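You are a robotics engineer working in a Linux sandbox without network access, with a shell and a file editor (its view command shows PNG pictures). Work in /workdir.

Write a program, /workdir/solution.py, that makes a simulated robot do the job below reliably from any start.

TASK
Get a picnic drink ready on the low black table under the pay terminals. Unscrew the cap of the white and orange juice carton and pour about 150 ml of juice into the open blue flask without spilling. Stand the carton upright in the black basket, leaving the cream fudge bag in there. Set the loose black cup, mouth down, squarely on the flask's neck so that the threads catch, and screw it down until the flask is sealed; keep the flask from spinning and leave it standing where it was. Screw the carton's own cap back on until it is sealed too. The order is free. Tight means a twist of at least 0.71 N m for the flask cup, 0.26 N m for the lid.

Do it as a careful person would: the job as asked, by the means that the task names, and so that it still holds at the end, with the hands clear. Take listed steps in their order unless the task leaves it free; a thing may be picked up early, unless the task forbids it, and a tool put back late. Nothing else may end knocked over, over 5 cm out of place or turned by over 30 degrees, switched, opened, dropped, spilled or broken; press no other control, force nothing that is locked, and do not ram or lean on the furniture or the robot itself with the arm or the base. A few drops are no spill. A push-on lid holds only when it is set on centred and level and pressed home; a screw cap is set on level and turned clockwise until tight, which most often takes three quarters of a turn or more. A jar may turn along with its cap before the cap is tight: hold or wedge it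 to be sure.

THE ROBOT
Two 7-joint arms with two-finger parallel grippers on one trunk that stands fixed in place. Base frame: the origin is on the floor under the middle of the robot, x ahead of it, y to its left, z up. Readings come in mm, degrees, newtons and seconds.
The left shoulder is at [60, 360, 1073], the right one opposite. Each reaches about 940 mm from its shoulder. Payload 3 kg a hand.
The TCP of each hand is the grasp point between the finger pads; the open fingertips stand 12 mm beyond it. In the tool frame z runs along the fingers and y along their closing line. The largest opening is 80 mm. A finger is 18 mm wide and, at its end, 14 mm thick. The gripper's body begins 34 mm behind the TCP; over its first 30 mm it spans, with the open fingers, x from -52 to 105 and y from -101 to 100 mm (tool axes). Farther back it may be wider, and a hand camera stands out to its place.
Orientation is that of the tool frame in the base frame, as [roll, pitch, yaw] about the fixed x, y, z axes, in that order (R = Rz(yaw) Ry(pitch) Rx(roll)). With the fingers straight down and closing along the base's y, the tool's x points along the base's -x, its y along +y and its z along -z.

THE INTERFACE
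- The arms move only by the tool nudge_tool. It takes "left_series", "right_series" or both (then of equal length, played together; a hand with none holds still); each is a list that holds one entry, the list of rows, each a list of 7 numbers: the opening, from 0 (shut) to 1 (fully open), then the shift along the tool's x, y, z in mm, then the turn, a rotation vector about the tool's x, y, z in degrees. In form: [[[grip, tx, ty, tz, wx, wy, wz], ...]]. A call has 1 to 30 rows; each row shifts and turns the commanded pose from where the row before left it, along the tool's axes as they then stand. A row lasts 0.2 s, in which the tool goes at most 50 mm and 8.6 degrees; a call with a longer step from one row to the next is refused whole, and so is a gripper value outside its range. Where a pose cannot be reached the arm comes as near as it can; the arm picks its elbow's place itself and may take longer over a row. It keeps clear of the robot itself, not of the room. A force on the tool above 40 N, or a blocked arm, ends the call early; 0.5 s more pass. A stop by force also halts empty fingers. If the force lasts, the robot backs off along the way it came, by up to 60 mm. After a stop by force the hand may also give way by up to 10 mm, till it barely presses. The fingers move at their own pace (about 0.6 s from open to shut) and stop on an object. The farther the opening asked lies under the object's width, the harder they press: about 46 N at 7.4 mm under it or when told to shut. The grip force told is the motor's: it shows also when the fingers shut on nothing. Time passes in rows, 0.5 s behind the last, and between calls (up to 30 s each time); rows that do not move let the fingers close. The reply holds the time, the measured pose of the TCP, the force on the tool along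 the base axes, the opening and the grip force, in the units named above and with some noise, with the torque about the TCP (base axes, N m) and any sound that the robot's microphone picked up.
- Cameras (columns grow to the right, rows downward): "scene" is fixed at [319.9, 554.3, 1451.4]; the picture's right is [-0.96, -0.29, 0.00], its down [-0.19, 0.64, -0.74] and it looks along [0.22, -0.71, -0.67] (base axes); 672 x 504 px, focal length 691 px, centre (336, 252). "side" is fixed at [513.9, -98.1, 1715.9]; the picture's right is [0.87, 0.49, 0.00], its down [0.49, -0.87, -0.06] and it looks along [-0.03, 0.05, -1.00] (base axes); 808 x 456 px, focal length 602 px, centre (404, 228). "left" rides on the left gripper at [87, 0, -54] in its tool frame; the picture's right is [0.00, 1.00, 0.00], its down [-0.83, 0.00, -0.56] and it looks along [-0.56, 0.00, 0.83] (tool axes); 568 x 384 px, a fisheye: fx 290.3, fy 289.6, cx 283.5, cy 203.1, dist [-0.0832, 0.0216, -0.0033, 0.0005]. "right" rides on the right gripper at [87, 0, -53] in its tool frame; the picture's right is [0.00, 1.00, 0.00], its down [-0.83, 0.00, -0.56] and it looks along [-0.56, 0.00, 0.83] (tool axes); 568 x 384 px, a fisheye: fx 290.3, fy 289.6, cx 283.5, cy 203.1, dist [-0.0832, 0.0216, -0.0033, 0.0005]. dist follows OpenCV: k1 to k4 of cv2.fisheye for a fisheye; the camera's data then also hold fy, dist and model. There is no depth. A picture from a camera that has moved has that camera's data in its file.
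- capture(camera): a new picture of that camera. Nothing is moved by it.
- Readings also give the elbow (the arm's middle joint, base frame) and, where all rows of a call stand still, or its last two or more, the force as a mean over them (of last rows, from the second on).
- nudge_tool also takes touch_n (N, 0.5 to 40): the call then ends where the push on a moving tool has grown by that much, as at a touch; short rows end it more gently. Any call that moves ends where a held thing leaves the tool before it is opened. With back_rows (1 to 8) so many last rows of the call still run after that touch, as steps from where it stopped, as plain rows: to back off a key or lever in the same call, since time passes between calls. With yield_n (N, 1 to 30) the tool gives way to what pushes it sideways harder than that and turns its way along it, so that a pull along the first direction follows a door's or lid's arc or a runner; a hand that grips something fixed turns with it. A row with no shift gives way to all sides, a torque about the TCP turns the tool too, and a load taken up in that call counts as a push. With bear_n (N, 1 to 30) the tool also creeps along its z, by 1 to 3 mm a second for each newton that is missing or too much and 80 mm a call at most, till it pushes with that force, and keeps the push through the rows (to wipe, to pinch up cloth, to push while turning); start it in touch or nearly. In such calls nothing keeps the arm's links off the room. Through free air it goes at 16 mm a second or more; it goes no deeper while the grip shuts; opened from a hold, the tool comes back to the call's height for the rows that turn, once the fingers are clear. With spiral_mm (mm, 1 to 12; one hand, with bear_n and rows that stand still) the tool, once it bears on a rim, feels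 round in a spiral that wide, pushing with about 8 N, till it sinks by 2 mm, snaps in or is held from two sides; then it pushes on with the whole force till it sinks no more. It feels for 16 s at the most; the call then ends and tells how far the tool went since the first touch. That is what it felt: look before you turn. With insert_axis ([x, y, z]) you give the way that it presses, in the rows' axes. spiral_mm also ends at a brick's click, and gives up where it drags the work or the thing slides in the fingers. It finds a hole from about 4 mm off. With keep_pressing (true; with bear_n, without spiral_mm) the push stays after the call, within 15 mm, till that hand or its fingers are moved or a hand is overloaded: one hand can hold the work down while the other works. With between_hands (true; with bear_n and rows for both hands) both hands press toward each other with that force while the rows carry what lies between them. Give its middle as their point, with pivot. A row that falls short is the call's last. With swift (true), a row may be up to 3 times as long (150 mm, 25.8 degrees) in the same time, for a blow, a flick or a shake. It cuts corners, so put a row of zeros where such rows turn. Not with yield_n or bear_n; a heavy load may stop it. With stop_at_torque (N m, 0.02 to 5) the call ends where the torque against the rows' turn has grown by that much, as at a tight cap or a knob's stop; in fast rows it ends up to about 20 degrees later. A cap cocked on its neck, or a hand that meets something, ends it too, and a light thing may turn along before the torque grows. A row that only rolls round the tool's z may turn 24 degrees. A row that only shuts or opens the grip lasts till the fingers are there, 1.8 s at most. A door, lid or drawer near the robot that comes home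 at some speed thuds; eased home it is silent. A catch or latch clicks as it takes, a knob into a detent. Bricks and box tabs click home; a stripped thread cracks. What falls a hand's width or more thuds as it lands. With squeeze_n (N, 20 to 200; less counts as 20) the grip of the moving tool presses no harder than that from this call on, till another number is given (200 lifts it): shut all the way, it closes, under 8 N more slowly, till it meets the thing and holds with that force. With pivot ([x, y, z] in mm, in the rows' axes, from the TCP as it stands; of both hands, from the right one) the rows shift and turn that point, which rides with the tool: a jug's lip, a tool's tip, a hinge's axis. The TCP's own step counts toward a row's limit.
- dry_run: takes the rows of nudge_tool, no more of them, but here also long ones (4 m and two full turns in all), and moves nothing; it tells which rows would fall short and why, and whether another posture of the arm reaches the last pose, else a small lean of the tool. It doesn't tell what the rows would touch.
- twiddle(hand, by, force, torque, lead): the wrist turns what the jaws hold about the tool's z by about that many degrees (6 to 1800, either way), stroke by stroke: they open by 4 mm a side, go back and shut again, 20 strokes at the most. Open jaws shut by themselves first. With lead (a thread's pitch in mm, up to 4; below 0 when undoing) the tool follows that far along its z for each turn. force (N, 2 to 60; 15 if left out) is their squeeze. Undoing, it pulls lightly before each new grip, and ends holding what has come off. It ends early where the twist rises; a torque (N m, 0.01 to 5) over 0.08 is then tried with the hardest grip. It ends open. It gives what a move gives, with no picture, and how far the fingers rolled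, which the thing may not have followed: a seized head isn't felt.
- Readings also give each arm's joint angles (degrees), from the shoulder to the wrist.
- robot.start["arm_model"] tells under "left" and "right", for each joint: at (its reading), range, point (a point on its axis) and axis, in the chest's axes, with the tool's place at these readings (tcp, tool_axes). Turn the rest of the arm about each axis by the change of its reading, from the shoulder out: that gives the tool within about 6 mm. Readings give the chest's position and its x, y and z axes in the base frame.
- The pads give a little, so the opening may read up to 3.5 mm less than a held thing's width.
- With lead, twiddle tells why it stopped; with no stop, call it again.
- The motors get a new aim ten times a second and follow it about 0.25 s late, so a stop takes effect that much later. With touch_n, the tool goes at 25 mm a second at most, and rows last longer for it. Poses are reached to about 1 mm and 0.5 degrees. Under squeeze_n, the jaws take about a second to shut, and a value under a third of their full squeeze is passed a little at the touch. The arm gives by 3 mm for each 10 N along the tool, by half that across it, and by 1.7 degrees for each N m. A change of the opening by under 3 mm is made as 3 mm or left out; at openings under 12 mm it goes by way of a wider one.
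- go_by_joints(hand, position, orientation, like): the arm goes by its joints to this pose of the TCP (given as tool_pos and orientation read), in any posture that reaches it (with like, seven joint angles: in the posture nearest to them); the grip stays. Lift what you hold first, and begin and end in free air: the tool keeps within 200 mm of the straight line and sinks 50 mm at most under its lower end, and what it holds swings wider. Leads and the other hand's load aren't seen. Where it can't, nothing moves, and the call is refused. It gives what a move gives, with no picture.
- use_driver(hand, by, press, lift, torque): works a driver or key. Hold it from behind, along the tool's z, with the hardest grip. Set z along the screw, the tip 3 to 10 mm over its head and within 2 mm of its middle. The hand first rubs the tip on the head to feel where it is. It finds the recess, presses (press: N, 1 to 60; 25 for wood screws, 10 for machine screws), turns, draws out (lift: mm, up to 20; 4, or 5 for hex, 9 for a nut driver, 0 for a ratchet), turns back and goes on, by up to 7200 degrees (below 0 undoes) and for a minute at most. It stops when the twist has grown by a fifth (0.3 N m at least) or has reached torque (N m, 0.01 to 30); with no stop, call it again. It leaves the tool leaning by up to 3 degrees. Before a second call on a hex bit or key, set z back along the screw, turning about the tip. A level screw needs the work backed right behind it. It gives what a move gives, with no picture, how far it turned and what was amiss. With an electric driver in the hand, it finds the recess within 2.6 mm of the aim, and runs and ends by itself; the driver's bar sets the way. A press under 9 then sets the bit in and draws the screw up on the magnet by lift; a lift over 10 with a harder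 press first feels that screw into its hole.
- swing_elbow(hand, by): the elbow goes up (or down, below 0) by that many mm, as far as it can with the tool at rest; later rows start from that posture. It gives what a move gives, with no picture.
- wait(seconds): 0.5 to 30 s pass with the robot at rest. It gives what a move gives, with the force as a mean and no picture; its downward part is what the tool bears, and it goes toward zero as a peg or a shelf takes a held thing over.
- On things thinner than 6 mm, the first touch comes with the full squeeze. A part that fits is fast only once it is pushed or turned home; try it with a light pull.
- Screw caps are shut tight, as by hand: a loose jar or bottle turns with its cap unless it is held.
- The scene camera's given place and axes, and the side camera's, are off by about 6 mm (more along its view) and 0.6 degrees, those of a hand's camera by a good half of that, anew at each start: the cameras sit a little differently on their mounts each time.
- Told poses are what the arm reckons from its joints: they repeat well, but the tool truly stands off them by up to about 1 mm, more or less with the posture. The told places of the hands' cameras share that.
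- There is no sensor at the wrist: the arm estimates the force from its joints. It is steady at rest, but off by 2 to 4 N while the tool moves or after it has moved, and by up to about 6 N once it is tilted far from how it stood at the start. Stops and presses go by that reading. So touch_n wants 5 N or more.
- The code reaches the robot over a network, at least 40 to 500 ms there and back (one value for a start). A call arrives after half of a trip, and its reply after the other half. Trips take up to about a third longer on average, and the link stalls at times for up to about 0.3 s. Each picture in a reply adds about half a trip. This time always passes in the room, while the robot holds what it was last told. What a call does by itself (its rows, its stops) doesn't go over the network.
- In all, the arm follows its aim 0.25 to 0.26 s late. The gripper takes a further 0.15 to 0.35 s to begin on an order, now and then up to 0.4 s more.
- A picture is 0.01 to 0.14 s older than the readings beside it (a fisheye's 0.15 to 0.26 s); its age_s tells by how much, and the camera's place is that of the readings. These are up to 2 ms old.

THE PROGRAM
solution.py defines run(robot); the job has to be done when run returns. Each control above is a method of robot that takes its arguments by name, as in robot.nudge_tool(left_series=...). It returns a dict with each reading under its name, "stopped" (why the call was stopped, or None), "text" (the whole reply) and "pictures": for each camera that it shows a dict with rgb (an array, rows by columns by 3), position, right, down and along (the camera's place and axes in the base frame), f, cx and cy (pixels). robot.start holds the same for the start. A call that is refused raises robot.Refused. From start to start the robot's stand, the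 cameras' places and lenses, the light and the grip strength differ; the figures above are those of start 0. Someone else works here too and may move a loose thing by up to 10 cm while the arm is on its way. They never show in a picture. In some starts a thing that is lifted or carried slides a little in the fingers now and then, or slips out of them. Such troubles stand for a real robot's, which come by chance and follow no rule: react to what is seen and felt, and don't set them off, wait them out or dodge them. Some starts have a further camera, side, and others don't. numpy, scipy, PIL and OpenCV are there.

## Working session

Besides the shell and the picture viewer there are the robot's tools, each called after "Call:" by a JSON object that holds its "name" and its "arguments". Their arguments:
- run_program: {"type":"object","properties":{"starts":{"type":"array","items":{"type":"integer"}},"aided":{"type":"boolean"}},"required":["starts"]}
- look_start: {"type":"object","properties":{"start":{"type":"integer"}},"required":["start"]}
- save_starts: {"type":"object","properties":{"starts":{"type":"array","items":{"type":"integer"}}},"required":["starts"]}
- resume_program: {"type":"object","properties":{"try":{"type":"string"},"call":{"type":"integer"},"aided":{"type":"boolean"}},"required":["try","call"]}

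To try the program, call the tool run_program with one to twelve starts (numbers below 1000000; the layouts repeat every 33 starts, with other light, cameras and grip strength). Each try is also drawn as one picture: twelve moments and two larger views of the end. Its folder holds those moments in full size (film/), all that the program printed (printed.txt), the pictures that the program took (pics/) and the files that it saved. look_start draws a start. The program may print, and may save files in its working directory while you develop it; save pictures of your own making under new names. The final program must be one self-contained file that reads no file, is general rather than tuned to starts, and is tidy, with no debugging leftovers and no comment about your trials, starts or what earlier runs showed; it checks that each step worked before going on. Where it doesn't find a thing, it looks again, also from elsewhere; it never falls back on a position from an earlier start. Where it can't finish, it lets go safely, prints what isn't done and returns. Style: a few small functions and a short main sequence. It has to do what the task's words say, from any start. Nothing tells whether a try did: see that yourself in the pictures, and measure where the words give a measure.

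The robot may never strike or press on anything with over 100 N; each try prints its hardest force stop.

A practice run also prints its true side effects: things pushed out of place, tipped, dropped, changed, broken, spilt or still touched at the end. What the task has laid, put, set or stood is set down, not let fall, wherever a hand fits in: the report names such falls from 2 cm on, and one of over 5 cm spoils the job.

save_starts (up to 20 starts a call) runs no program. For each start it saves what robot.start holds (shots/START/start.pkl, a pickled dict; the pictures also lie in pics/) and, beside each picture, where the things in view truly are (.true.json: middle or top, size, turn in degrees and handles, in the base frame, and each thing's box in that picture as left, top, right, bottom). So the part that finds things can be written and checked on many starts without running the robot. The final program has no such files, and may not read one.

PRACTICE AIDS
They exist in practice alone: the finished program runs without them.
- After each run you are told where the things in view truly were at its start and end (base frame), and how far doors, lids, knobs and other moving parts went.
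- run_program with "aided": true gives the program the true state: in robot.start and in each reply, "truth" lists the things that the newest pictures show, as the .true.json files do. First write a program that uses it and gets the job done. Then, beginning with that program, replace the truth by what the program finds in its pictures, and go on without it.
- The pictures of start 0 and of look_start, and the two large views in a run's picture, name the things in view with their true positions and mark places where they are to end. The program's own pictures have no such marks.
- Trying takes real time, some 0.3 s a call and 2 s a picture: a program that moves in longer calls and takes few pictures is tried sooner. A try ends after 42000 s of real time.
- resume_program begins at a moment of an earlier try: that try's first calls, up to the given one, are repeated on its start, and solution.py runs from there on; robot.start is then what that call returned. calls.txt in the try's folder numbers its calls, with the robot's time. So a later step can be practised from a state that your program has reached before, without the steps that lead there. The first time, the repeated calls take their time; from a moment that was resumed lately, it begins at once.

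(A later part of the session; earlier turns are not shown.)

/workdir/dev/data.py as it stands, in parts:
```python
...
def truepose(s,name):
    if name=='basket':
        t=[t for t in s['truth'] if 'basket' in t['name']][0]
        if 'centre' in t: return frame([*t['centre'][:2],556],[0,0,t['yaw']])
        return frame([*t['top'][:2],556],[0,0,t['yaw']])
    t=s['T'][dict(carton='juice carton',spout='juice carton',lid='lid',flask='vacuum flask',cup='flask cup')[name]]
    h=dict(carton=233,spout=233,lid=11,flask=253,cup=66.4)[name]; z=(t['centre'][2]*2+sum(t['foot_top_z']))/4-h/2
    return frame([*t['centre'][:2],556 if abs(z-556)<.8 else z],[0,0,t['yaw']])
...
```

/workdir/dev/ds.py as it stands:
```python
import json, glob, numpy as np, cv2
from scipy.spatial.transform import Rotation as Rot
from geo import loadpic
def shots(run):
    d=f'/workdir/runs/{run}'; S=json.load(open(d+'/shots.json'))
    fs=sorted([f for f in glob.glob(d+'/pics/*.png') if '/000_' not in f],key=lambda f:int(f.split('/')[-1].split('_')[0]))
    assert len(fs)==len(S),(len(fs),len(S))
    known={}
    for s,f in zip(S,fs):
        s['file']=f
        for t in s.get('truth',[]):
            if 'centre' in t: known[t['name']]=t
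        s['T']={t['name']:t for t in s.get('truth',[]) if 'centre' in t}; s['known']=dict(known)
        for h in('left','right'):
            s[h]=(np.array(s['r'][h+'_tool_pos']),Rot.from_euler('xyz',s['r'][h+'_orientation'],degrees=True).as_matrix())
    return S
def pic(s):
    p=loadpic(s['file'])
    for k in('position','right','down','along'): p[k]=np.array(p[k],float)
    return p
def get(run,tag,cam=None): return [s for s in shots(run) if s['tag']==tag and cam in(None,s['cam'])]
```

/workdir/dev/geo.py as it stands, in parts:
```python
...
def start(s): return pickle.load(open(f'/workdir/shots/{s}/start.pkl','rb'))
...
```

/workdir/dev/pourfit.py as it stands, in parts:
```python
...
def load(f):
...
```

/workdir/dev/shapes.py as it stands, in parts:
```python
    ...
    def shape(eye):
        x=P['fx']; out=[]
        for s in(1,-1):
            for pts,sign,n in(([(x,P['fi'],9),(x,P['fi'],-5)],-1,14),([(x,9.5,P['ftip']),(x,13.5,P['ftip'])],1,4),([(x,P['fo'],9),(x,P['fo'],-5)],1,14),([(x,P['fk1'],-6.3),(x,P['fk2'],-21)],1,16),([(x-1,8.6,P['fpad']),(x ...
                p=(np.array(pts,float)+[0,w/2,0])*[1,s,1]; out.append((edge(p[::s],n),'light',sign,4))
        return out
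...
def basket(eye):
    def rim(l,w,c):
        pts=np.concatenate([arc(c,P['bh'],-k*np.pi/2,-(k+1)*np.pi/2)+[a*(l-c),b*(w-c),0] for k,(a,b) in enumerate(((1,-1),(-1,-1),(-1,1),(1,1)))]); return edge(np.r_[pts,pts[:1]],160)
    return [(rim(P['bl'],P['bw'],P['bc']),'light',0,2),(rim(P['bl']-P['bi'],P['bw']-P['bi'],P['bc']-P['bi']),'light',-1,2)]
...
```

```bash
cd /workdir/runs; for s in 5 6 8 13; do echo "== $s"; awk '/stroke 6/{f=1} f' 011_start$s/printed.txt | grep -v "^WALL\|>>" | sed 's/q\[[^]]*\]//; s/stop=.*//; s/foot_top_z/z/; s/np.float64//g' | cut -c1-150 | tail -32; done; grep -h "bear left\|twiddle left\|fingers rolled" 011_start{6,7,8,11,12,13}/printed.txt | sed 's/q\[[^]]*\]//' | cut -c1-170
```

```text
== 5
301.9 stroke 6 left p[ 622.9 -136.2  805.8] o[-179.3, -69.8, -118.5]  f[ 4.4 -1.2  2.5] m[-0.54 -0.28 -0.21] w72.1 gf63.7 
     R [-7.9  1.1  0.6] [-0.1   0.3  -0.21] 72.4
309.1 stroke 7 left p[ 622.6 -136.9  804.4] o[178.5, -69.8, -112.9]  f[ 3.2 -0.6  0.4] m[-0.54  0.37 -0.5 ] w71.1 gf64.0 
     R [-5.  -0.3 -1.2] [-0.28  0.11  0.27] 72.4
     az -116 L [ 1.5 -0.5  2. ] [-0.32  0.5   0.27] R [-0.24  0.22 -0.58]
     az -118 L [ 0.7 -2.2  3.1] [-0.06  0.7   0.45] R [-0.47  0.19 -0.86]
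316.7 stroke 8 left p[ 619.  -136.3  804.4] o[-179.1, -70.3, -78.9]  f[ 1.   1.8 -1.6] m[-0.46 -0.16 -0.18] w72.8 gf64.0 
     R [-6.8 -0.2 -1.6] [-0.32  0.23  0.31] 72.4
     az -80 L [0.9 0.3 1.3] [-0.53 -0.35  0.17] R [-0.37  0.1   0.11]
     az -82 L [ 0.7 -0.4  6.2] [-0.53 -0.14  0.8 ] R [-0.23  0.34 -0.79]
     az -84 L [ 0.3 -2.1  8.8] [-0.34 -0.45  1.1 ] R [-0.28  0.2  -0.84]
     az -86 L [ 2.8 -3.7  8.6] [-0.32 -0.3   1.14] R [-0.27  0.25 -0.99]
     az -88 L [ 0.  -0.8 10.8] [-0.52 -0.47  1.14] R [-0.21  0.28 -0.99]
     az -90 L [ 2.4 -3.9 12.9] [-0.47 -0.4   1.2 ] R [-0.25  0.25 -1.13]
   T {'name': 'flask cup', 'centre': [621.0, -143.0, 788.0], 'yaw': -179.0, 'tilt': 0, 'z': [754.0, 821.0]}
   T {'name': 'vacuum flask', 'centre': [621.0, -143.0, 682.0], 'yaw': 174.0, 'tilt': 0, 'z': [556.0, 809.0]}
327.9  right p[ 612.4 -142.5  656.1] o[177.8, -89.2, -5.0]  f[-5.9  0.2 -0.4] m[0.   0.15 0.51] w79.9 gf0.1 
   T {'name': 'vacuum flask', 'centre': [621.0, -143.0, 682.0], 'yaw': 174.0, 'tilt': 0, 'z': [556.0, 809.0]}
   T {'name': 'vacuum flask', 'centre': [621.0, -143.0, 682.0], 'yaw': 174.0, 'tilt': 0, 'z': [556.0, 809.0]}
== 6
271.8 stroke 6 left p[ 626.6 -185.4  805.6] o[-179.8, -69.8, -118.4]  f[-0.4 -1.1  1.9] m[-0.48 -0.13  0.33] w71.8 gf64.9 
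     R [-1.8  1.6  1.1] [-0.01  0.08 -0.08] 72.7
278.6 stroke 7 left p[ 626.  -185.5  804.1] o[179.3, -70.1, -114.1]  f[ 0.6 -1.  -0.1] m[-0.48  0.18 -0.1 ] w71.3 gf64.6 
     R [-0.1  2.2  0.6] [-0.06 -0.07  0.19] 72.7
     az -117 L [-2.1  1.3  1.7] [-0.28  0.24  0.51] R [-0.02  0.22 -0.36]
     az -119 L [-2.4 -0.5  3.7] [-0.33  0.65  0.81] R [-0.06  0.08 -0.58]
286.7 stroke 8 left p[ 623.3 -184.5  804.4] o[-178.6, -70.0, -79.8]  f[-1.2  0.7 -1. ] m[-0.23 -0.15 -0.1 ] w72.7 gf64.3 
     R [-2.5  1.   0.9] [0.   0.03 0.5 ] 72.4
     az -80 L [-1.4  1.2  0.9] [-0.31 -0.36  0.35] R [-0.01  0.06  0.11]
     az -82 L [-0.4  2.   3.6] [-0.23 -0.44  0.95] R [ 0.14  0.18 -0.59]
     az -84 L [3.1 1.3 6.6] [-0.59 -0.91  1.12] R [-0.02  0.08 -0.8 ]
     az -86 L [4.1 0.7 9.1] [-0.44 -0.84  1.26] R [-0.02  0.31 -0.81]
     az -88 L [ 3.2  0.4 10.2] [-0.5  -1.01  1.34] R [ 0.1   0.06 -0.88]
     az -90 L [ 4.6  0.  11.9] [-0.3  -0.92  1.33] R [-0.03  0.   -1.  ]
     az -92 L [ 5.2  0.1 12.5] [-0.46 -0.91  1.5 ] R [-0.14  0.1  -1.04]
     az -94 L [ 5.2  0.8 14. ] [-0.67 -0.87  1.43] R [-0.1  -0.14 -1.17]
   T {'name': 'flask cup', 'centre': [625.0, -192.0, 788.0], 'yaw': 178.0, 'tilt': 0, 'z': [754.0, 821.0]}
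   T {'name': 'vacuum flask', 'centre': [625.0, -192.0, 682.0], 'yaw': 174.0, 'tilt': 0, 'z': [555.0, 809.0]}
300.3  right p[ 618.4 -192.4  655.2] o[-158.2, -89.8, -29.0]  f[-0.8  1.6  1.2] m[0.08 0.16 0.07] w79.9 gf0.0 
   T {'name': 'vacuum flask', 'centre': [626.0, -192.0, 682.0], 'yaw': 174.0, 'tilt': 0, 'z': [556.0, 809.0]}
   T {'name': 'vacuum flask', 'centre': [626.0, -192.0, 682.0], 'yaw': 174.0, 'tilt': 0, 'z': [556.0, 809.0]}
== 8
334.4 stroke 6 left p[ 622.7 -138.1  806. ] o[179.8, -69.7, -117.7]  f[ 1.5 -0.4  1.1] m[-0.03  0.39  0.01] w71.6 gf61.5 
     R [-2.2 -3.6  1.1] [-0.23 -0.29 -0.02] 72.6
342.4 stroke 7 left p[ 621.8 -138.3  804.5] o[179.5, -70.1, -113.9]  f[ 0.7 -2.6 -0.6] m[ 0.09  0.24 -0.5 ] w71.8 gf62.2 
     R [-2.3 -2.8  0.9] [-0.19 -0.13  0.29] 72.6
     az -116 L [-0.3 -1.4  2.3] [0.07 0.73 0.03] R [-0.27 -0.06 -0.32]
     az -118 L [-0.7 -1.3  3.5] [0.   0.74 0.32] R [-0.32  0.08 -0.65]
351.1 stroke 8 left p[ 619.8 -137.8  803.7] o[-177.9, -70.2, -80.4]  f[ 2.7 -1.  -0.8] m[-0.07  0.09 -1.03] w72.6 gf61.9 
     R [ 0.5 -2.2  1. ] [-0.29 -0.25  0.72] 72.6
     az -80 L [ 3.1 -0.5  1.1] [-0.05 -0.25 -0.34] R [-0.15 -0.16  0.39]
     az -82 L [ 3.9 -1.5  1.7] [-0.06 -0.47  0.61] R [-0.23 -0.21 -0.34]
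     az -84 L [ 4.8 -1.4  3.2] [-0.42 -0.54  0.51] R [-0.16 -0.15 -0.59]
     az -86 L [ 5.3 -2.1  5.6] [-0.14 -1.2   0.81] R [-0.2  -0.08 -0.72]
     az -88 L [ 6.1 -2.2  8.4] [-0.14 -0.99  0.91] R [-0.26 -0.26 -0.83]
     az -90 L [ 5.1 -0.5 10.4] [ 0.01 -1.21  0.87] R [-0.19 -0.1  -0.82]
     az -92 L [ 3.5 -0.2 12.8] [-0.29 -1.17  1.05] R [-0.29 -0.12 -0.84]
     az -94 L [ 3.1  1.6 15.4] [-0.2  -1.06  1.31] R [-0.23  0.03 -0.92]
     az -96 L [ 4.7  0.6 18. ] [-0.09 -0.98  1.21] R [-0.22  0.   -1.05]
     az -98 L [ 2.8  0.6 19.8] [-0.18 -0.86  1.16] R [-0.2   0.14 -0.95]
     az -100 L [ 3.3  0.5 20.2] [-0.25 -0.85  1.15] R [-0.22  0.11 -0.97]
     az -102 L [ 4.  -0.5 22.2] [-0.22 -0.36  1.45] R [-0.33 -0.42 -1.18]
   T {'name': 'flask cup', 'centre': [619.0, -146.0, 788.0], 'yaw': 175.0, 'tilt': 0, 'z': [754.0, 821.0]}
   T {'name': 'vacuum flask', 'centre': [620.0, -146.0, 682.0], 'yaw': 175.0, 'tilt': 0, 'z': [555.0, 809.0]}
373.7  right p[ 612.3 -144.5  655.2] o[173.9, -89.8, -0.4]  f[ 0.8 -1.3  1.1] m[-0.22 -0.16  0.1 ] w79.9 gf0.0 
   T {'name': 'vacuum flask', 'centre': [621.0, -146.0, 682.0], 'yaw': 175.0, 'tilt': 0, 'z': [556.0, 809.0]}
   T {'name': 'vacuum flask', 'centre': [621.0, -146.0, 682.0], 'yaw': 175.0, 'tilt': 0, 'z': [556.0, 809.0]}
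== 13
273.6 stroke 6 left p[620.5 -89.2 805. ] o[-179.9, -70.2, -118.1]  f[ 1.2 -1.6  4.3] m[-0.24  0.04 -0.31] w71.2 gf57.9 
     R [-2.4  0.5  1.1] [0.04 0.22 0.18] 72.8
281.4 stroke 7 left p[621.5 -88.5 804.7] o[-179.5, -69.9, -115.4]  f[0.  0.1 2.3] m[-0.16  0.04 -0.59] w72.1 gf57.4 
     R [-2.  -0.7  0.2] [-0.36 -0.15  0.37] 72.6
     az -117 L [-0.2 -1.7  3.6] [0.15 0.05 0.04] R [-0.12  0.13 -0.33]
     az -119 L [-1.4  0.   4.9] [-0.02  0.02  0.34] R [-0.06  0.08 -0.55]
289.1 stroke 8 left p[615.9 -88.3 804.1] o[178.4, -69.7, -78.6]  f[ 0.4 -2.4 -0.4] m[ 0.3  -0.18 -0.27] w72.5 gf58.2 
     R [-1.5 -2.4  1.7] [-0.23  0.39  0.57] 72.6
     az -82 L [ 1.3 -2.7  2.4] [-0.01  0.4  -0.16] R [-0.24  0.13  0.18]
     az -84 L [-2.4 -1.9  7.4] [0.05 0.73 0.51] R [-0.16  0.   -0.38]
     az -86 L [-0.4 -2.4  8. ] [0.18 0.79 0.36] R [-0.11  0.11 -0.47]
     az -88 L [-2.  -2.6  9.3] [-0.08  1.36  0.6 ] R [-0.11  0.05 -0.55]
     az -90 L [-3.4 -3.3 11.7] [0.11 1.04 0.67] R [-0.09  0.19 -0.54]
     az -92 L [-1.2 -3.  12.2] [-0.06  1.09  0.69] R [-0.1   0.14 -0.67]
     az -94 L [-3.6 -3.8 12.6] [-0.29  0.76  1.12] R [-0.06  0.31 -0.76]
     az -96 L [-2.6 -2.4 13.4] [-0.23  0.65  1.14] R [-0.09  0.35 -0.94]
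     az -98 L [-3.1 -4.2 15. ] [-0.09  0.69  1.07] R [-0.17  0.25 -0.93]
     az -100 L [-1.9 -2.  17.8] [-0.02  0.83  1.  ] R [-0.11  0.35 -0.89]
     az -102 L [-1.6 -3.6 16.1] [-0.25  0.53  0.96] R [-0.21  0.2  -0.89]
     az -104 L [-0.6 -3.4 16.2] [-0.09  0.2   1.37] R [-0.21  0.14 -1.04]
     az -106 L [-0.4 -2.9 16.8] [-0.15 -0.24  1.25] R [-0.1   0.2  -0.98]
     az -108 L [ 0.2 -0.6 16.7] [-0.15 -0.62  1.37] R [-0.16  0.1  -0.91]
     az -110 L [ 3.1  0.  15.6] [-0.38 -0.99  1.99] R [-0.14  0.17 -1.49]
   T {'name': 'flask cup', 'centre': [619.0, -96.0, 788.0], 'yaw': 174.0, 'tilt': 0, 'z': [754.0, 821.0]}
   T {'name': 'vacuum flask', 'centre': [619.0, -96.0, 682.0], 'yaw': 174.0, 'tilt': 0, 'z': [556.0, 809.0]}
311.1  right p[611.3 -94.6 656.5] o[137.7, -89.8, 35.6]  f[-0.9 -2.8  1.2] m[-0.09  0.19  0.12] w80.0 gf0.1 
   T {'name': 'vacuum flask', 'centre': [619.0, -96.0, 682.0], 'yaw': 174.0, 'tilt': 0, 'z': [556.0, 809.0]}
   T {'name': 'vacuum flask', 'centre': [619.0, -96.0, 682.0], 'yaw': 174.0, 'tilt': 0, 'z': [556.0, 809.0]}
   >> fingers rolled: -341.0 / strokes: 4 / stopped: it has come off its thread and is still held
50.4 twiddle left p[570.2  81.8 799.7] o[179.9, -0.3, -79.1]  f[-0.9  0.1 -1.4] m[ 0.07 -0.15 -0.02] w26.5 gf24.4 stop=it has come off its thread and is still held
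151.9 bear left p[697.2  20.5 798.8] o[180.0, 0.0, 120.2]  f[-1.9 -0.3  5.4] m[0.26 0.12 0.06] w26.0 gf61.5 stop=None
   >> fingers rolled: 287.0 / strokes: 4 / stopped: the twist at the wrist rose to the torque asked for
180.8 twiddle left p[697.4  21.1 795.8] o[179.8, 0.1, 9.7]  f[-0.5 -0.2 -1. ] m[ 0.05 -0.05  0.13] w41.3 gf0.1 stop=the twist at the wrist rose to the torque asked for
   >> fingers rolled: -361.0 / strokes: 4 / stopped: it has come off its thread and is still held
54.8 twiddle left p[568.6 181.  800.6] o[179.8, -0.4, -56.4]  f[ 1.2 -0.3 -0.4] m[-0.08  0.02  0.16] w26.4 gf27.9 stop=it has come off its thread and is still held
168.4 bear left p[698.  117.6 803.7] o[-179.8, -0.1, 120.1]  f[-1.2 -0.9  7. ] m[0.12 0.06 0.01] w26.4 gf46.3 stop=None
   >> fingers rolled: 540.0 / strokes: 5
209.3 twiddle left p[696.7 120.3 804.2] o[-179.5, -0.1, 120.1]  f[-0.2  0.9 -1.4] m[ 0.04 -0.13  0.12] w41.5 gf0.0 stop=None
   >> fingers rolled: 250.0 / strokes: 4 / stopped: the twist at the wrist rose to the torque asked for
237.5 twiddle left p[696.6 119.3 800.9] o[-179.3, -0.2, 83.7]  f[0.2 0.1 0.9] m[-0.06 -0.14  0.12] w41.5 gf0.0 stop=the twist at the wrist rose to the torque asked for
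   >> fingers rolled: -351.0 / strokes: 4 / stopped: it has come off its thread and is still held
58.6 twiddle left p[570.1 130.4 800.1] o[-179.3, -0.2, -69.3]  f[ 0.8 -0.8 -1.1] m[0.12 0.04 0.22] w26.5 gf28.7 stop=it has come off its thread and is still held
183.3 bear left p[695.8  68.7 803.8] o[179.7, 0.1, 120.3]  f[-1.2 -0.4  6.7] m[0.39 0.05 0.27] w26.2 gf60.1 stop=None
   >> fingers rolled: 401.0 / strokes: 5 / stopped: the twist at the wrist rose to the torque asked for
224.5 twiddle left p[695.8  69.9 797.7] o[-179.8, -0.2, 76.0]  f[ 1.3 -0.2  0.1] m[0.2  0.11 0.28] w41.0 gf0.1 stop=the twist at the wrist rose to the torque asked for
   >> fingers rolled: -351.0 / strokes: 4 / stopped: it has come off its thread and is still held
52.0 twiddle left p[570.  128.  800.6] o[-179.8, -0.2, -69.3]  f[0.3 0.2 0.1] m[ 0.03  0.05 -0.06] w26.4 gf27.6 stop=it has come off its thread and is still held
147.0 bear left p[697.3  69.7 802.4] o[-179.9, 0.0, 120.0]  f[-1.6  1.5  1.2] m[-0.09 -0.05  0.12] w26.1 gf57.5 stop=None
   >> fingers rolled: 320.0 / strokes: 5 / stopped: the twist at the wrist rose to the torque asked for
183.7 twiddle left p[697.3  70.1 797.7] o[180.0, -0.3, -22.6]  f[0.9 0.4 0.4] m[ 0.03  0.16 -0.03] w41.2 gf0.0 stop=the twist at the wrist rose to the torque asked for
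   >> fingers rolled: -341.0 / strokes: 4 / stopped: it has come off its thread and is still held
50.3 twiddle left p[571.5  79.2 800.6] o[-179.9, -0.5, -78.8]  f[-2.   1.3 -1.2] m[-0.08 -0.39  0.13] w26.5 gf26.4 stop=it has come off its thread and is still held
139.2 bear left p[698.1  17.3 805. ] o[179.9, 0.1, 120.0]  f[1.3 2.8 6.5] m[-0.12  0.21 -0.02] w26.0 gf54.9 stop=None
   >> fingers rolled: 390.0 / strokes: 5 / stopped: the twist at the wrist rose to the torque asked for
178.1 twiddle left p[697.7  18.2 797.3] o[179.8, -0.2, 85.8]  f[ 0.8  1.3 -1.3] m[-0.13 -0.13 -0.04] w41.0 gf0.0 stop=the twist at the wrist rose to the torque asked for
   >> fingers rolled: -361.0 / strokes: 4 / stopped: it has come off its thread and is still held
50.4 twiddle left p[569.1 179.2 801.3] o[-179.6, 0.0, -59.1]  f[-0.3  0.   0.1] m[-0.23 -0.09 -0.3 ] w26.4 gf26.2 stop=it has come off its thread and is still held
147.9 bear left p[698.5 118.5 799.9] o[-179.9, -0.1, 119.9]  f[-0.6 -1.5  6.5] m[0.32 0.12 0.17] w25.9 gf55.8 stop=None
   >> fingers rolled: 277.0 / strokes: 4 / stopped: the twist at the wrist rose to the torque asked for
176.1 twiddle left p[697.9 118.2 797.6] o[179.9, -0.3, 18.1]  f[ 1.  -1.9 -0.9] m[ 0.05  0.13 -0.17] w41.1 gf0.3 stop=the twist at the wrist rose to the torque asked for
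```

```bash
cd /workdir/dev; cat > f_vis.py <<'E'
"""Pour juice from a carton into a flask, close both, and stand the carton in a basket.

Things are found by fitting their outlines to the pictures of the two hand cameras.
Lengths are in mm, angles in degrees, and a pose is a 4 x 4 matrix in the base frame.
A thing's own frame lies in the middle of its foot, with z up.
"""
import itertools

import cv2
import numpy as np
from numpy.linalg import inv, norm
from scipy.spatial.transform import Rotation

X, Y, Z = np.eye(3)

CARTON_HEIGHT = 233     # to the top of its spout
LID_SEAT = 225          # of the shut lid over the carton's foot
FLASK_HEIGHT = 253
CUP_SEAT = 202          # of the loose cup on the neck, over the flask's foot


# ---------------------------------------------------------------- poses

def frame(place=(0, 0, 0), turn=(0, 0, 0)):
    """A pose from a place and a rotation vector."""
    T = np.eye(4)
    T[:3, :3] = Rotation.from_rotvec(np.array(turn, float), degrees=True).as_matrix()
    T[:3, 3] = place
    return T


def unframe(T):
    return np.r_[T[:3, 3], Rotation.from_matrix(T[:3, :3]).as_rotvec(degrees=True)]


def carry(T, points):
    return points @ T[:3, :3].T + T[:3, 3]


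def heading(direction):
    return np.degrees(np.arctan2(direction[1], direction[0]))


def grid(*axes):
    return np.array(list(itertools.product(*axes)), float)


def box(half, step):
    """A grid of shifts, so far to either side along each axis."""
    return grid(*(step * np.arange(-round(h / step), round(h / step) + 1) for h in half))


# ---------------------------------------------------------------- shapes
# A shape takes the eye's place in the thing's frame and lists the edges seen from there as
# (points, colour channel, sign, faintest step). Edges run clockwise round what they bound;
# the sign is 1 where the inside is higher in that channel, -1 where lower, 0 for either.

def edge(corners, count):
    """So many points along a polyline, each with a second one just ahead of it."""
    corners = np.asarray(corners, float)
    ends = np.r_[0, np.cumsum(norm(np.diff(corners, axis=0), axis=1))]
    at = (np.arange(count)[:, None] + [0.5, 0.6]) * ends[-1] / count
    return np.stack([np.interp(at, ends, c) for c in corners.T], axis=-1)


def arc(radius, z, start=0, end=-360):
    angle = np.radians(np.linspace(start, end, 49))
    return np.c_[radius * np.cos(angle), radius * np.sin(angle), np.full(49, z)]


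def outline(cloud, eye, count):
    """The outline of a convex body."""
    rays = cloud - eye
    axis = rays.mean(0) / norm(rays.mean(0))
    right = np.cross(axis, [0.3, 0.5, 0.8])
    flat = rays @ np.c_[right, np.cross(axis, right)] / np.maximum(rays @ axis, 1)[:, None]
    hull = cv2.convexHull(flat.astype(np.float32), returnPoints=False)[:, 0]
    return edge(cloud[np.r_[hull, hull[0]]], count)


def sleeve(radius, low, high, eye):
    """The borders of the near half of an upright tube: left, top, right and foot."""
    half = np.degrees(np.arccos(radius / max(norm(eye[:2]), radius + 1)))
    top = arc(radius, high, heading(eye) - half, heading(eye) + half)
    foot = top[::-1] + (low - high) * Z
    return [foot[-1], top[0]], top, [top[-1], foot[0]], foot


def placed(shape, T):
    return lambda eye: [(carry(T, points), *rest) for points, *rest in shape(carry(inv(T), eye))]


LID_BODY = np.r_[arc(13.3, 0), arc(13.3, 7.8), arc(11.9, 10.8)]
CUP_BODY = np.r_[arc(37.3, 0), arc(33.8, 60.4), arc(29.7, 65.3)]
CARTON_BODY = grid((-35, 35), np.linspace(-35, 35, 8), np.linspace(0, 222, 24))


def lid_shape(eye):
    return [(outline(LID_BODY, eye, 60), 'yellow', 1, 8)]


def cup_shape(eye):
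    return [(outline(CUP_BODY, eye, 120), 'light', 0, 3)]


def carton_shape(eye):
    """The orange top with the flap that faces the eye, and the white body's two sides."""
    top = np.r_[grid((-32.3, 32.3), (-32.4, 32.4), [221.2]), grid((-35.5, 35.5), (-29.7, 29.7), [220.1])]
    if abs(eye[0]) > 40:
        top = np.r_[top, [[35 * np.sign(eye[0]), 0, 188.8]]]
    posts = grid((-31.6, 31.6), (-33.3, 33.3), [0])
    leftward = np.cross(posts - eye, eye)[:, 2] / norm((posts - eye)[:, :2], axis=1)
    return [(outline(top, eye, 120), 'orange', 1, 9),
            (edge(posts[leftward.argmax()] + np.outer([150, 200], Z), 16), 'light', 1, 8),
            (edge(posts[leftward.argmin()] + np.outer([200, 150], Z), 16), 'light', 1, 8)]


def spout_shape(eye):
    """The open carton from above."""
    facing = heading(eye)
    return carton_shape(eye) + [(edge(arc(15.9, 223, facing + 109, facing - 109), 40), 'orange', -1, 8),
                                (edge(arc(10.9, 233.3, facing + 237, facing + 123), 16), 'orange', -1, 8),
                                (edge(arc(9, 233.3), 36), 'light', -1, 4)]


def body_shape(eye):
    """The flask below its neck."""
    left, _, right, foot = sleeve(37.7, 13, 182, eye)
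    return [(edge(border, count), 'blue', 1, 5) for border, count in ((left, 36), (right, 36), (foot, 24))]


def flask_shape(eye):
    neck = sleeve(27.1, 205, 255.6, eye)[:3]
    return body_shape(eye) + [(edge(border, 24), 'blue', 1, 5) for border in neck]


def basket_shape(eye):
    """The outer and the inner edge of the rim."""
    def rim(radius):
        corners = [arc(radius, 83, -90 * k, -90 * k - 90) + [98.6 * a, 36.1 * b, 0]
                   for k, (a, b) in enumerate(((1, -1), (-1, -1), (-1, 1), (1, 1)))]
        return edge(np.concatenate(corners + corners[:1])[:-48], 120)
    return [(rim(32.2), 'light', 0, 2), (rim(22.6), 'light', -1, 2)]


def finger_shape(opening):
    """The edges of a hand's own fingers, in the tool's frame."""
    lines = (([(8.3, 9.2, 9), (8.3, 9.2, -5)], -1, 14), ([(8.3, 14.8, 9), (8.3, 14.8, -5)], 1, 14),
             ([(8.3, 9.5, 10.3), (8.3, 13.5, 10.3)], 1, 4), ([(8.3, 1, 10.3), (8.3, 8, 10.3)], 0, 7),
             ([(8.3, 16.7, -6.3), (8.3, 26.6, -21)], 1, 16), ([(7.3, 8.6, -5), (-8.7, 8.4, -5)], -1, 14))
    edges = [(edge(((np.array(ends) + opening / 2 * Y) * [1, side, 1])[::side], count), 'light', sign, 4)
             for side in (1, -1) for ends, sign, count in lines]
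    return lambda eye: edges


# ---------------------------------------------------------------- pictures

class View:
    """A hand camera's picture, with the camera's pose and a few colour channels."""

    def __init__(self, picture, mend=np.eye(4)):
        told = np.eye(4)
        told[:3] = np.c_[picture['right'], picture['down'], picture['along'], picture['position']]
        self.pose = told @ mend
        self.dist = picture['dist']
        self.focal = np.array([picture['f'], picture['fy']])
        self.centre = np.array([picture['cx'], picture['cy']])
        r, g, b = cv2.split(cv2.GaussianBlur(picture['rgb'].astype(np.float32), (0, 0), 0.7))
        rows, cols = np.indices(r.shape)
        clear = np.hypot(cols - self.centre[0], rows - self.centre[1]) < r.shape[1] / 2 - 6
        self.channel = dict(light=60 * np.log(r + g + b + 30), blue=b - (r + g) / 2, orange=r - g, yellow=g - b,
                            clear=np.pad(clear[4:-4, 4:-4], 4).astype(np.float32))

    def project(self, points):
        p, k = carry(inv(self.pose), points), self.dist
        off = np.hypot(p[..., 0], p[..., 1]) + 1e-9
        angle = np.arctan2(off, p[..., 2])
        a = np.minimum(angle, 1.4) ** 2
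        scale = angle * (1 + a * (k[0] + a * (k[1] + a * (k[2] + a * k[3])))) / off
        return p[..., :2] * scale[..., None] * self.focal + self.centre

    def trace(self, edges):
        """Where edge points fall in the picture, and their outward normals there."""
        px = self.project(edges)
        way = px[..., 1, :] - px[..., 0, :]
        return px[..., 0, :], way[..., ::-1] * [1, -1] / (norm(way, axis=-1, keepdims=True) + 1e-12)

    def sample(self, channel, px, blur=0):
        image = cv2.GaussianBlur(self.channel[channel], (0, 0), blur) if blur else self.channel[channel]
        flat = px.reshape(len(px), -1, 2).astype(np.float32)
        return cv2.remap(image, flat, None, cv2.INTER_LINEAR, borderMode=cv2.BORDER_REPLICATE).reshape(px.shape[:-1])

    def hide(self, cloud):
        """Leave out the part of the picture that a convex body covers."""
        cv2.fillConvexPoly(self.channel['clear'], cv2.convexHull(self.project(cloud).astype(np.int32)), 0)

    def edges(self, shape, T):
        return placed(shape, T)(self.pose[:3, 3])


def search(views, shape, T, shifts, blur):
    """The best of these shifts of a shape's pose: its score and the pose."""
    shifts = shifts @ T[:3, :3].T
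    total, count, whole = 0, 0, 0
    for view in views:
        for points, channel, sign, faint in view.edges(shape, T):
            px, normal = view.trace(points[::3] + shifts[:, None, None])
            along = normal[..., ::-1] * [1, -1]
            around = px[:, :, None] + blur * np.stack([-normal, normal, -along, along], axis=2)
            inner, outer, behind, ahead = view.sample(channel, around, blur / 2).transpose(2, 0, 1)
            step = (sign * (inner - outer) if sign else abs(inner - outer)) - abs(ahead - behind)
            clear = view.sample('clear', px)
            total += (np.tanh(step / (3 * faint)) * clear).sum(1)
            count += clear.sum(1)
            whole += px.shape[1]
    score = total / (count + 0.2 * whole)
    return score.max(), frame(shifts[score.argmax()]) @ T


def match(view, points, channel, sign, faint, reach):
    """The picture's edge next to each point: where it is, its normal and how distinct it is."""
    px, normal = view.trace(points)
    out = np.arange(-reach - 1, reach + 1.1, 0.5)
    values = view.sample(channel, px[:, None] + normal[:, None] * out[:, None])
    steps = values[:, :-2] - values[:, 2:]
    steps = np.maximum(sign * steps, 0) if sign else abs(steps)
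    before, here, after = steps[:, :-2], steps[:, 1:-1], steps[:, 2:]
    merit = (here >= before) * (here >= after) * np.sqrt(here) / (1 + (out[2:-2] / reach) ** 2)
    best = np.arange(len(px)), merit.argmax(1)
    a, b, c = before[best], here[best], after[best]
    offset = out[2:-2][best[1]] + 0.25 * np.clip((a - c) / np.minimum(a - 2 * b + c, -1e-6), -1, 1)
    clear = view.sample('clear', px) > 0.5
    return px + normal * offset[:, None], normal, clear * (merit[best] > 0) * b ** 2 / (b ** 2 + faint ** 2), clear


def fit(views, shape, guess, spread):
    """Fit a pose that lies about spread (shift, turn) from the guess: its support and the pose.

    The support is the share of the edges in sight that the pictures bear out."""
    def pose(x):
        return guess @ frame(*np.split(x * spread, 2))

    x = np.zeros(6)
    for reach in (6, 4, 3, 2, 2):
        pieces = [(view, piece) for view in views for piece in view.edges(shape, pose(x))]
        target, normal, weight, clear = map(np.concatenate, zip(*(match(v, *piece, reach) for v, piece in pieces)))

        def misses(dx):
            change = pose(x + dx) @ inv(pose(x))
            px = np.concatenate([view.project(carry(change, piece[0][:, 0])) for view, piece in pieces])
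            return ((px - target) * normal).sum(1)

        dx = np.zeros(6)
        miss = misses(dx)
        slope = np.stack([(misses(1e-3 * d) - miss) / 1e-3 for d in np.eye(6)], axis=1)
        for width in np.geomspace(reach, reach / 3, 6):
            w = weight / (1 + ((miss + slope @ dx) / width) ** 2) ** 2 / 3
            dx = -np.linalg.solve(slope.T * w @ slope + np.eye(6), slope.T * w @ miss + x)
        x = x + dx
    found = (weight > 0.4) & (abs(miss + slope @ dx) < 1.2)
    return found.sum() / max(clear.sum(), 0.25 * len(clear) / len(views)), pose(x)


def locate(views, shape, guesses, extent, step, spread):
    """Search so far around each guess, from coarse to fine: the best support and its pose."""
    def pixels(T, length):
        return max(length * v.focal[0] / norm(v.edges(shape, T)[0][0][:, 0].mean(0) - v.pose[:3, 3]) for v in views)

    def scan(T, half, step):
        return search(views, shape, T, box(half, step), np.clip(0.6 * pixels(T, step), 1.5, 12))

    def refine(T, step):
        while pixels(T, step) > 3.5:
            T, step = scan(T, np.minimum(extent, step), step / 3)[1], step / 3
        return fit(views, shape, T, spread)

    ranked = sorted((scan(T, extent, step) for T in guesses), key=lambda found: -found[0])
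    return max((refine(T, step) for _, T in ranked[:4]), key=lambda found: found[0])


def calibrate(picture, tool, opening):
    """How a hand's camera sits off its told pose, from where it sees its own fingers."""
    view = View(picture)
    fingers = placed(finger_shape(opening), inv(view.pose) @ tool)
    support, pose = locate([view], fingers, [view.pose], (10, 10, 10), 2, (4, 4, 4, 0.35, 0.35, 0.35))
    return support, inv(pose) @ view.pose
E
cat > ev.py <<'E'
from f_vis import *
from ds import *
import geo, pickle, time, functools
np.set_printoptions(precision=2,suppress=True,linewidth=200)
def tool(r,h):
    T=np.eye(4); T[:3,:3]=Rotation.from_euler('xyz',r[h+'_orientation'],degrees=True).as_matrix(); T[:3,3]=r[h+'_tool_pos']; return T
@functools.cache
def mends(st):
    d=geo.start(st); return {h:calibrate(d['pictures'][h],tool(d,h),d[h+'_grip_width'])[1] for h in('left','right')}
@functools.cache
def SS(st): return shots(f'011_start{st}')
def shot(st,tag,cam):
    g=[s for s in SS(st) if s['tag']==tag and s['cam']==cam]; return g[0] if g else None
def view(st,tag,cam): return View(pic(shot(st,tag,cam)),mends(st)[cam])
def truepose(s,name):
    if name=='basket':
        t=[t for t in s['truth'] if 'basket' in t['name']][0]; return frame([*t.get('centre',t.get('top'))[:2],556],[0,0,-104.2])
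    t=s['known'][dict(carton='juice carton',lid='lid',flask='vacuum flask',cup='flask cup')[name]]
    h=dict(carton=233,lid=11,flask=253,cup=66.4)[name]; z=(t['centre'][2]*2+sum(t['foot_top_z']))/4-h/2
    return frame([*t['centre'][:2],556 if abs(z-556)<.8 else z],[0,0,t['yaw']])
def err(T,T0,sym=180): return np.r_[T[:3,3]-T0[:3,3],(heading(T[:3,0])-heading(T0[:3,0])+sym/2)%sym-sym/2 if sym else 0]
E
python - <<'E'
from ev import *
B=pickle.load(open('bundle.pkl','rb'))[1]; out=[];t=time.time();Q=[]
for st in range(33):
    d=geo.start(st)
    for h in('left','right'):
        q,M=calibrate(d['pictures'][h],tool(d,h),d[h+'_grip_width']); Q.append(q)
        if (st,h) in B: out.append(unframe(inv(B[st,h])@M))
print((time.time()-t)/66,np.round(Q,2)); out=np.array(out); print(out.mean(0),out.std(0),abs(out).max(0))
E
```

```text
0.12979185942447546 [0.96 1.   0.89 1.   0.94 0.94 0.96 0.97 0.96 0.91 0.97 0.98 0.93 0.96 0.93 0.94 0.89 0.96 0.9  0.9  0.96 0.95 0.97 0.96 0.91 0.97 0.96 0.96 0.94 0.99 0.99 0.98 0.99 0.91 0.95 0.92 0.96 0.98 0.99
 0.93 0.98 0.92 0.93 0.96 0.95 0.96 0.95 0.96 0.96 0.97 0.94 0.93 0.89 0.92 0.97 0.99 0.94 0.97 0.95 0.94 0.88 0.92 0.96 0.93 1.   0.96]
[ 0.29  0.17 -0.12  0.11 -0.16 -0.  ] [0.45 0.3  0.33 0.2  0.19 0.1 ] [1.35 0.71 0.9  0.49 0.45 0.22]
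```

```bash
cd /workdir/dev; cat > v1.py <<'E'
from ev import *
def around(T,half,size,turns=(0,)):
    return [frame(s)@T@frame(turn=a*Z) for s in box(half,size) for a in turns]
STAND=(10,10,1,.3,.3,10)
for st in range(5,17):
    V=[view(st,'survey',h) for h in('left','right')]; s=shot(st,'survey','right'); t=[time.time()]
    qf,F=locate(V,flask_shape,around(frame((600,0,600)),(150,300,150),150),(75,75,75),25,(10,10,10,.3,.3,1)); t.append(time.time())
    mid=frame((600,0,F[2,3]))
    qc,C=locate(V,carton_shape,around(mid,(160,320,0),160,range(0,180,30)),(80,80,0),13,STAND); t.append(time.time())
    qu,U=locate(V,cup_shape,around(mid,(200,400,0),100),(50,50,0),5,STAND); t.append(time.time())
    qb,B=locate(V,basket_shape,around(mid,(0,0,0),100,range(0,180,6)),(250,350,0),7,STAND); t.append(time.time())
    print(st,'F %.2f'%qf,err(F,truepose(s,'flask'),0)[:3],'C %.2f'%qc,err(C,truepose(s,'carton')),'U %.2f'%qu,err(U,truepose(s,'cup'),0)[:3],'B %.2f'%qb,err(B,truepose(s,'basket')),np.diff(t).round(1),flush=True)
E
python v1.py
```

```text
5 F 0.94 [-2.   -0.81  0.41] C 0.95 [-1.16 -0.61  0.36  0.33] U 0.91 [-2.9  -1.5   0.45] B 0.70 [-3.34 -1.29  0.64 -0.03] [ 3.1  2.2  1.  20.6]
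6 F 0.92 [ 3.84 -3.01 -3.7 ] C 0.72 [ 3.01  1.32 -3.47  1.15] U 0.83 [ 1.96 -3.01 -4.  ] B 0.61 [ 5.6  -0.86 -3.87 -0.94] [ 3.   2.2  1.1 20.4]Traceback (most recent call last):
  File "/workdir/dev/v1.py", line 12, in <module>
    print(st,'F %.2f'%qf,err(F,truepose(s,'flask'),0)[:3],'C %.2f'%qc,err(C,truepose(s,'carton')),'U %.2f'%qu,err(U,truepose(s,'cup'),0)[:3],'B %.2f'%qb,err(B,truepose(s,'basket')),np.diff(t).round(1),flush=True)
                                                                                                                    ~~~~~~~~^^^^^^^^^
  File "/workdir/dev/ev.py", line 18, in truepose
    t=s['known'][dict(carton='juice carton',lid='lid',flask='vacuum flask',cup='flask cup')[name]]
      ~~~~~~~~~~^^^^^^^^^^^^^^^^^^^^^^^^^^^^^^^^^^^^^^^^^^^^^^^^^^^^^^^^^^^^^^^^^^^^^^^^^^^^^^^^^^
KeyError: 'flask cup'
```

```bash
cd /workdir/dev; python - <<'E'
s=open('ev.py').read()
s=s.replace("def shot(st","def first(st,name):\n    return truepose([s for s in SS(st) if any(name in k for k in s['known'] if 'ring' not in k)][0],name)\ndef shot(st")
open('ev.py','w').write(s)
s=open('v1.py').read()
s=s.replace("truepose(s,'cup')","first(st,'cup')").replace("around(mid,(0,0,0),100,range(0,180,6)),(250,350,0),7","around(mid,(0,0,0),100,range(0,180,9)),(250,350,0),11")
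s=s.replace("(75,75,75),25","(75,75,75),37")
open('v1.py','w').write(s)
E
python v1.py
```

```text
5 F 0.94 [-1.99 -0.77  0.39] C 0.94 [-1.15 -0.53  0.33  0.39] U 0.91 [-2.84 -1.62  0.37] B 0.70 [-3.25 -1.33  0.57 -0.04] [2.7 2.2 1.1 6.2]
6 F 0.92 [ 3.9  -3.11 -3.77] C 0.71 [ 3.    1.25 -3.53  1.03] U 0.82 [ 1.93 -3.07 -4.06] B 0.59 [ 5.63 -0.94 -3.95 -0.95] [2.8 2.3 1.1 6.1]
7 F 0.89 [-0.33  0.55 -0.36] C 0.92 [-0.88  0.78  0.08  1.69] U 0.78 [-1.32  0.03 -0.39] B 0.62 [-3.2   0.34 -0.18 -0.39] [2.8 2.2 1.1 6. ]
8 F 0.93 [-2.15 -1.42  3.57] C 0.90 [-1.09 -1.21  2.66  1.23] U 0.88 [-1.82 -2.25  3.55] B 0.66 [-2.81 -2.75  3.9  -0.44] [2.7 2.3 1.1 5.9]
9 F 0.94 [-0.51 -3.2  -0.54] C 0.84 [ 0.27 -1.05 -1.08  1.82] U 0.85 [-1.75 -3.21 -0.81] B 0.68 [-0.99 -2.   -0.64  0.24] [2.6 2.3 1.1 6.1]
10 F 0.85 [0.72 0.05 0.07] C 0.88 [-0.35  0.19  0.17  2.06] U 0.70 [-0.92 -0.58 -0.16] B 0.64 [-2.3  -0.49 -0.18 -0.6 ] [2.9 2.4 1.1 6. ]
11 F 0.92 [-2.18 -1.51  1.9 ] C 0.91 [-1.73 -0.37  1.3   0.65] U 0.81 [-2.57 -2.87  2.11] B 0.69 [-2.17 -2.54  1.39 -0.18] [2.8 2.3 1.1 6.2]
12 F 0.93 [-2.5  -1.92  0.01] C 0.91 [-1.94 -1.09 -0.83  1.47] U 0.82 [-3.98 -3.16  0.3 ] B 0.68 [-3.75 -1.49 -0.24  0.21] [2.9 2.4 1.  6. ]
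13 F 0.92 [-0.83 -2.18 -0.96] C 0.93 [-1.   -1.39 -0.97  0.92] U 0.85 [-2.19 -2.86 -1.21] B 0.74 [-2.58 -2.59 -1.13 -0.49] [2.8 2.3 1.  6.1]
14 F 0.93 [-3.6  -0.92  1.48] C 0.96 [-2.82 -0.97  0.75  1.28] U 0.86 [-4.63 -2.2   1.36] B 0.66 [-5.42 -1.94  1.67 -0.22] [2.9 2.3 1.  5.8]
15 F 0.93 [-0.68 -1.31  1.21] C 0.93 [-0.38 -0.58  0.39  0.89] U 0.86 [-1.83 -2.12  1.1 ] B 0.68 [-1.44 -1.24  1.39 -0.03] [2.8 2.2 1.1 6. ]
16 F 0.84 [-0.62  1.7   3.02] C 0.77 [-1.22  0.35  2.88  1.07] U 0.72 [-0.44  0.64  3.16] B 0.57 [-4.3   0.66  3.22 -2.49] [2.8 2.4 1.2 6. ]
```

```bash
cd /workdir/dev; cat > v2.py <<'E'
from ev import *
import sys
rng=np.random.default_rng(0)
def around(T,half,size,turns=(0,)):
    return [frame(s)@T@frame(turn=a*Z) for s in box(half,size) for a in turns]
capped=lambda eye: carton_shape(eye)+placed(lid_shape,frame(LID_SEAT*Z))(eye)
cupped=lambda eye: body_shape(eye)+placed(cup_shape,frame(CUP_SEAT*Z))(eye)
UPR=(10,10,1,.3,.3,10)
CASES=[('carton850','right','carton',capped,(10,10,4,.3,.3,10),''),('carton765','right','carton',capped,(10,10,4,.3,.3,10),''),('lid870','left','carton',capped,(5,5,2,.5,.5,3),''),('lid830','left','carton',capped,(5,5,2,.5,.5,3),''),
('spout880','left','carton',spout_shape,(5,5,2,.5,.5,3),'lid'),('spout840','left','carton',spout_shape,(5,5,2,.5,.5,3),'lid'),('left carton','right','carton',capped,UPR,''),
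('level','right','flask',flask_shape,UPR,''),('carton850','right','flask',flask_shape,UPR,''),('park','left','flask',flask_shape,UPR,''),('up','right','flask',flask_shape,UPR,'carton'),('flask0','right','flask',flask_shape,UPR,'carton'),('tilt55','right','flask',flask_shape,UPR,'carton'),('cup790','right','flask',flask_shape,UPR,'cup'),
('cup700','right','cup',cup_shape,UPR,''),('cup610','right','cup',cup_shape,UPR,''),('cup700','right','flask',flask_shape,UPR,''),('cup left','right','flask',cupped,UPR,''),('body740','right','flask',cupped,UPR,''),('body655','right','flask',body_shape,UPR,''),('far','left','flask',cupped,UPR,''),('near','left','flask',cupped,UPR,''),
('level','right','basket',basket_shape,UPR,''),('park','left','basket',basket_shape,UPR,''),('basket','left','basket',basket_shape,UPR,'')]
def hidden(st,tag,cam,what):
    v=view(st,tag,cam); s=shot(st,tag,cam)
    if what=='carton':
        h=shot(st,'held','right'); v.hide(carry(tool(s['r'],cam)@inv(tool(h['r'],cam))@truepose(h,'carton'),CARTON_BODY))
    if what=='cup': v.hide(carry(truepose(s,'cup'),CUP_BODY))
    if what=='lid': v.hide(carry(truepose(s,'lid'),LID_BODY))
    return v
if __name__=='__main__':
  for tag,cam,name,shape,spread,hide in CASES:
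    if len(sys.argv)>1 and tag not in sys.argv[1:]: continue
    N=[];W=[];G=[];t=np.zeros(2)
    for st in range(5,17):
        s=shot(st,tag,cam)
        if not s or (st==10 and s['r']['time_s']>shot(st,'cup held','right')['r']['time_s']) or (st==9 and tag=='tilt55'): continue
        v=hidden(st,tag,cam,hide); T0=truepose(s,name); sym=180 if name in('carton','basket') else 0; t0=time.time()
        q,T=locate([v],shape,[frame(rng.uniform(-1,1,3)*[8,8,min(spread[2],3)*.7])@T0@frame(turn=rng.uniform(-2,2)*Z)],(12,12,0),3,spread); N.append(np.r_[q,err(T,T0,sym)]); t[0]+=time.time()-t0; t0=time.time()
        a=rng.uniform(0,6.3); off=np.array([np.cos(a),np.sin(a),0])
        q,T=locate([v],shape,around(frame(off*100)@T0,(80,80,0),80),(40,40,0),4,spread); W.append(np.r_[q,err(T,T0,sym)]); t[1]+=time.time()-t0
        G.append(locate([v],shape,[g for g in around(T0,(80,80,0),80) if norm(g[:3,3]-T0[:3,3])>1],(40,40,0),4,spread)[0])
    N=np.array(N);W=np.array(W); print(f'{tag:11s}{cam[0]} {name:6s} q {N[:,0].min():.2f}/{np.median(N[:,0]):.2f} false {max(G):.2f}/{np.median(G):.2f} mean',N[:,1:].mean(0),'sd',N[:,1:].std(0),'max %.1f'%abs(N[:,1:4]).max(),'wide bad',(abs(W[:,1:3]).max(1)>5).sum(),(t/len(N)).round(2),flush=True)
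E
python v2.py
```

```text
carton850  r carton q 0.92/0.98 false 0.20/0.18 mean [-1.27  0.22  2.12  0.63] sd [0.66 0.73 0.7  0.16] max 3.4 wide bad 0 [0.04 0.35]
carton765  r carton q 0.87/0.90 false 0.21/0.16 mean [-1.14 -0.13  1.03  0.46] sd [0.43 0.89 0.66 0.11] max 2.7 wide bad 0 [0.05 0.38]
lid870     l carton q 0.77/0.92 false 0.34/0.24 mean [ 0.24 -0.88 -0.95 -0.07] sd [0.78 0.72 0.56 0.32] max 2.3 wide bad 0 [0.04 0.36]
lid830     l carton q 0.84/0.92 false 0.30/0.10 mean [ 0.25 -0.98 -0.98 -0.08] sd [0.6  0.63 0.55 0.16] max 2.3 wide bad 0 [0.04 0.36]
spout880   l carton q 0.77/0.86 false 0.28/0.15 mean [ 0.76 -1.   -0.51 -0.26] sd [1.08 0.8  0.83 0.42] max 3.0 wide bad 0 [0.06 0.43]
spout840   l carton q 0.73/0.81 false 0.18/0.12 mean [ 0.92 -1.14 -0.33 -0.3 ] sd [0.67 0.86 0.62 0.51] max 2.5 wide bad 0 [0.05 0.46]
left cartonr carton q 0.89/0.91 false 0.32/0.25 mean [-0.37 -0.22  0.59  0.25] sd [0.73 0.81 0.43 0.22] max 1.5 wide bad 0 [0.05 0.38]
level      r flask  q 0.77/0.87 false 0.40/0.35 mean [0.35 0.59 0.29 0.  ] sd [0.96 1.57 0.3  0.  ] max 4.3 wide bad 0 [0.04 0.28]
carton850  r flask  q 0.71/0.77 false 0.86/0.55 mean [ 1.92 -0.23 -0.03  0.  ] sd [1.64 1.48 0.35 0.  ] max 5.9 wide bad 1 [0.04 0.28]
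park       l flask  q 0.62/0.71 false 0.67/0.63 mean [-1.37 -6.61 -0.46  0.  ] sd [2.31 2.49 0.32 0.  ] max 9.5 wide bad 12 [0.04 0.29]
up         r flask  q 0.51/0.64 false 0.61/0.46 mean [ 2.77 -4.88 -0.23  0.  ] sd [2.21 4.4  0.45 0.  ] max 15.2 wide bad 11 [0.04 0.29]
flask0     r flask  q 0.57/0.66 false 0.71/0.48 mean [-0.95  0.67  0.13  0.  ] sd [1.29 1.79 0.43 0.  ] max 3.6 wide bad 0 [0.03 0.32]
tilt55     r flask  q 0.68/0.79 false 0.70/0.41 mean [11.16 -1.25  0.02  0.  ] sd [2.34 0.79 0.41 0.  ] max 14.5 wide bad 10 [0.04 0.34]
cup790     r flask  q 0.79/0.81 false 0.45/0.30 mean [-0.96  1.1   0.35  0.  ] sd [0.51 0.74 0.42 0.  ] max 2.3 wide bad 0 [0.03 0.32]
cup700     r cup    q 0.84/0.89 false 0.81/0.69 mean [ 0.41 -0.26 -0.19  0.  ] sd [1.28 0.73 0.27 0.  ] max 3.2 wide bad 0 [0.02 0.16]
cup610     r cup    q 0.81/0.89 false 0.60/0.45 mean [0.06 0.26 0.16 0.  ] sd [0.56 0.85 0.23 0.  ] max 2.0 wide bad 0 [0.02 0.18]
cup700     r flask  q 0.91/1.00 false 0.41/0.38 mean [ 0.12 -0.13  0.44  0.  ] sd [1.2  0.97 0.43 0.  ] max 3.0 wide bad 0 [0.04 0.33]
cup left   r flask  q 0.80/0.87 false 0.37/0.23 mean [0.53 0.19 0.65 0.  ] sd [1.45 0.82 0.36 0.  ] max 3.7 wide bad 0 [0.03 0.34]
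body740    r flask  q 0.83/0.90 false 0.44/0.38 mean [-0.2   0.14  0.77  0.  ] sd [0.71 0.79 0.55 0.  ] max 1.9 wide bad 0 [0.04 0.3 ]
body655    r flask  q 0.78/0.89 false 0.41/0.40 mean [-0.6   0.45  0.49  0.  ] sd [0.67 0.8  0.42 0.  ] max 2.0 wide bad 0 [0.02 0.18]
far        l flask  q 0.77/0.87 false 0.42/0.31 mean [ 0.9  -0.97  0.06  0.  ] sd [1.22 1.21 0.34 0.  ] max 3.3 wide bad 0 [0.03 0.24]
near       l flask  q 0.74/0.81 false 0.40/0.24 mean [0.76 0.34 0.45 0.  ] sd [1.06 1.16 0.55 0.  ] max 2.8 wide bad 0 [0.02 0.22]
level      r basket q 0.74/0.77 false 0.66/0.58 mean [ 0.98  0.98  0.2  -0.3 ] sd [1.59 1.78 0.39 0.2 ] max 5.6 wide bad 1 [0.02 0.19]
park       l basket q 0.54/0.57 false 0.58/0.52 mean [-0.7  -0.55  0.11 -0.35] sd [2.6  1.54 0.34 0.41] max 7.3 wide bad 2 [0.02 0.17]
basket     l basket q 0.58/0.64 false 0.63/0.57 mean [ 0.27 -1.56  0.14 -0.22] sd [1.57 1.13 0.49 0.29] max 3.8 wide bad 0 [0.02 0.2 ]
```

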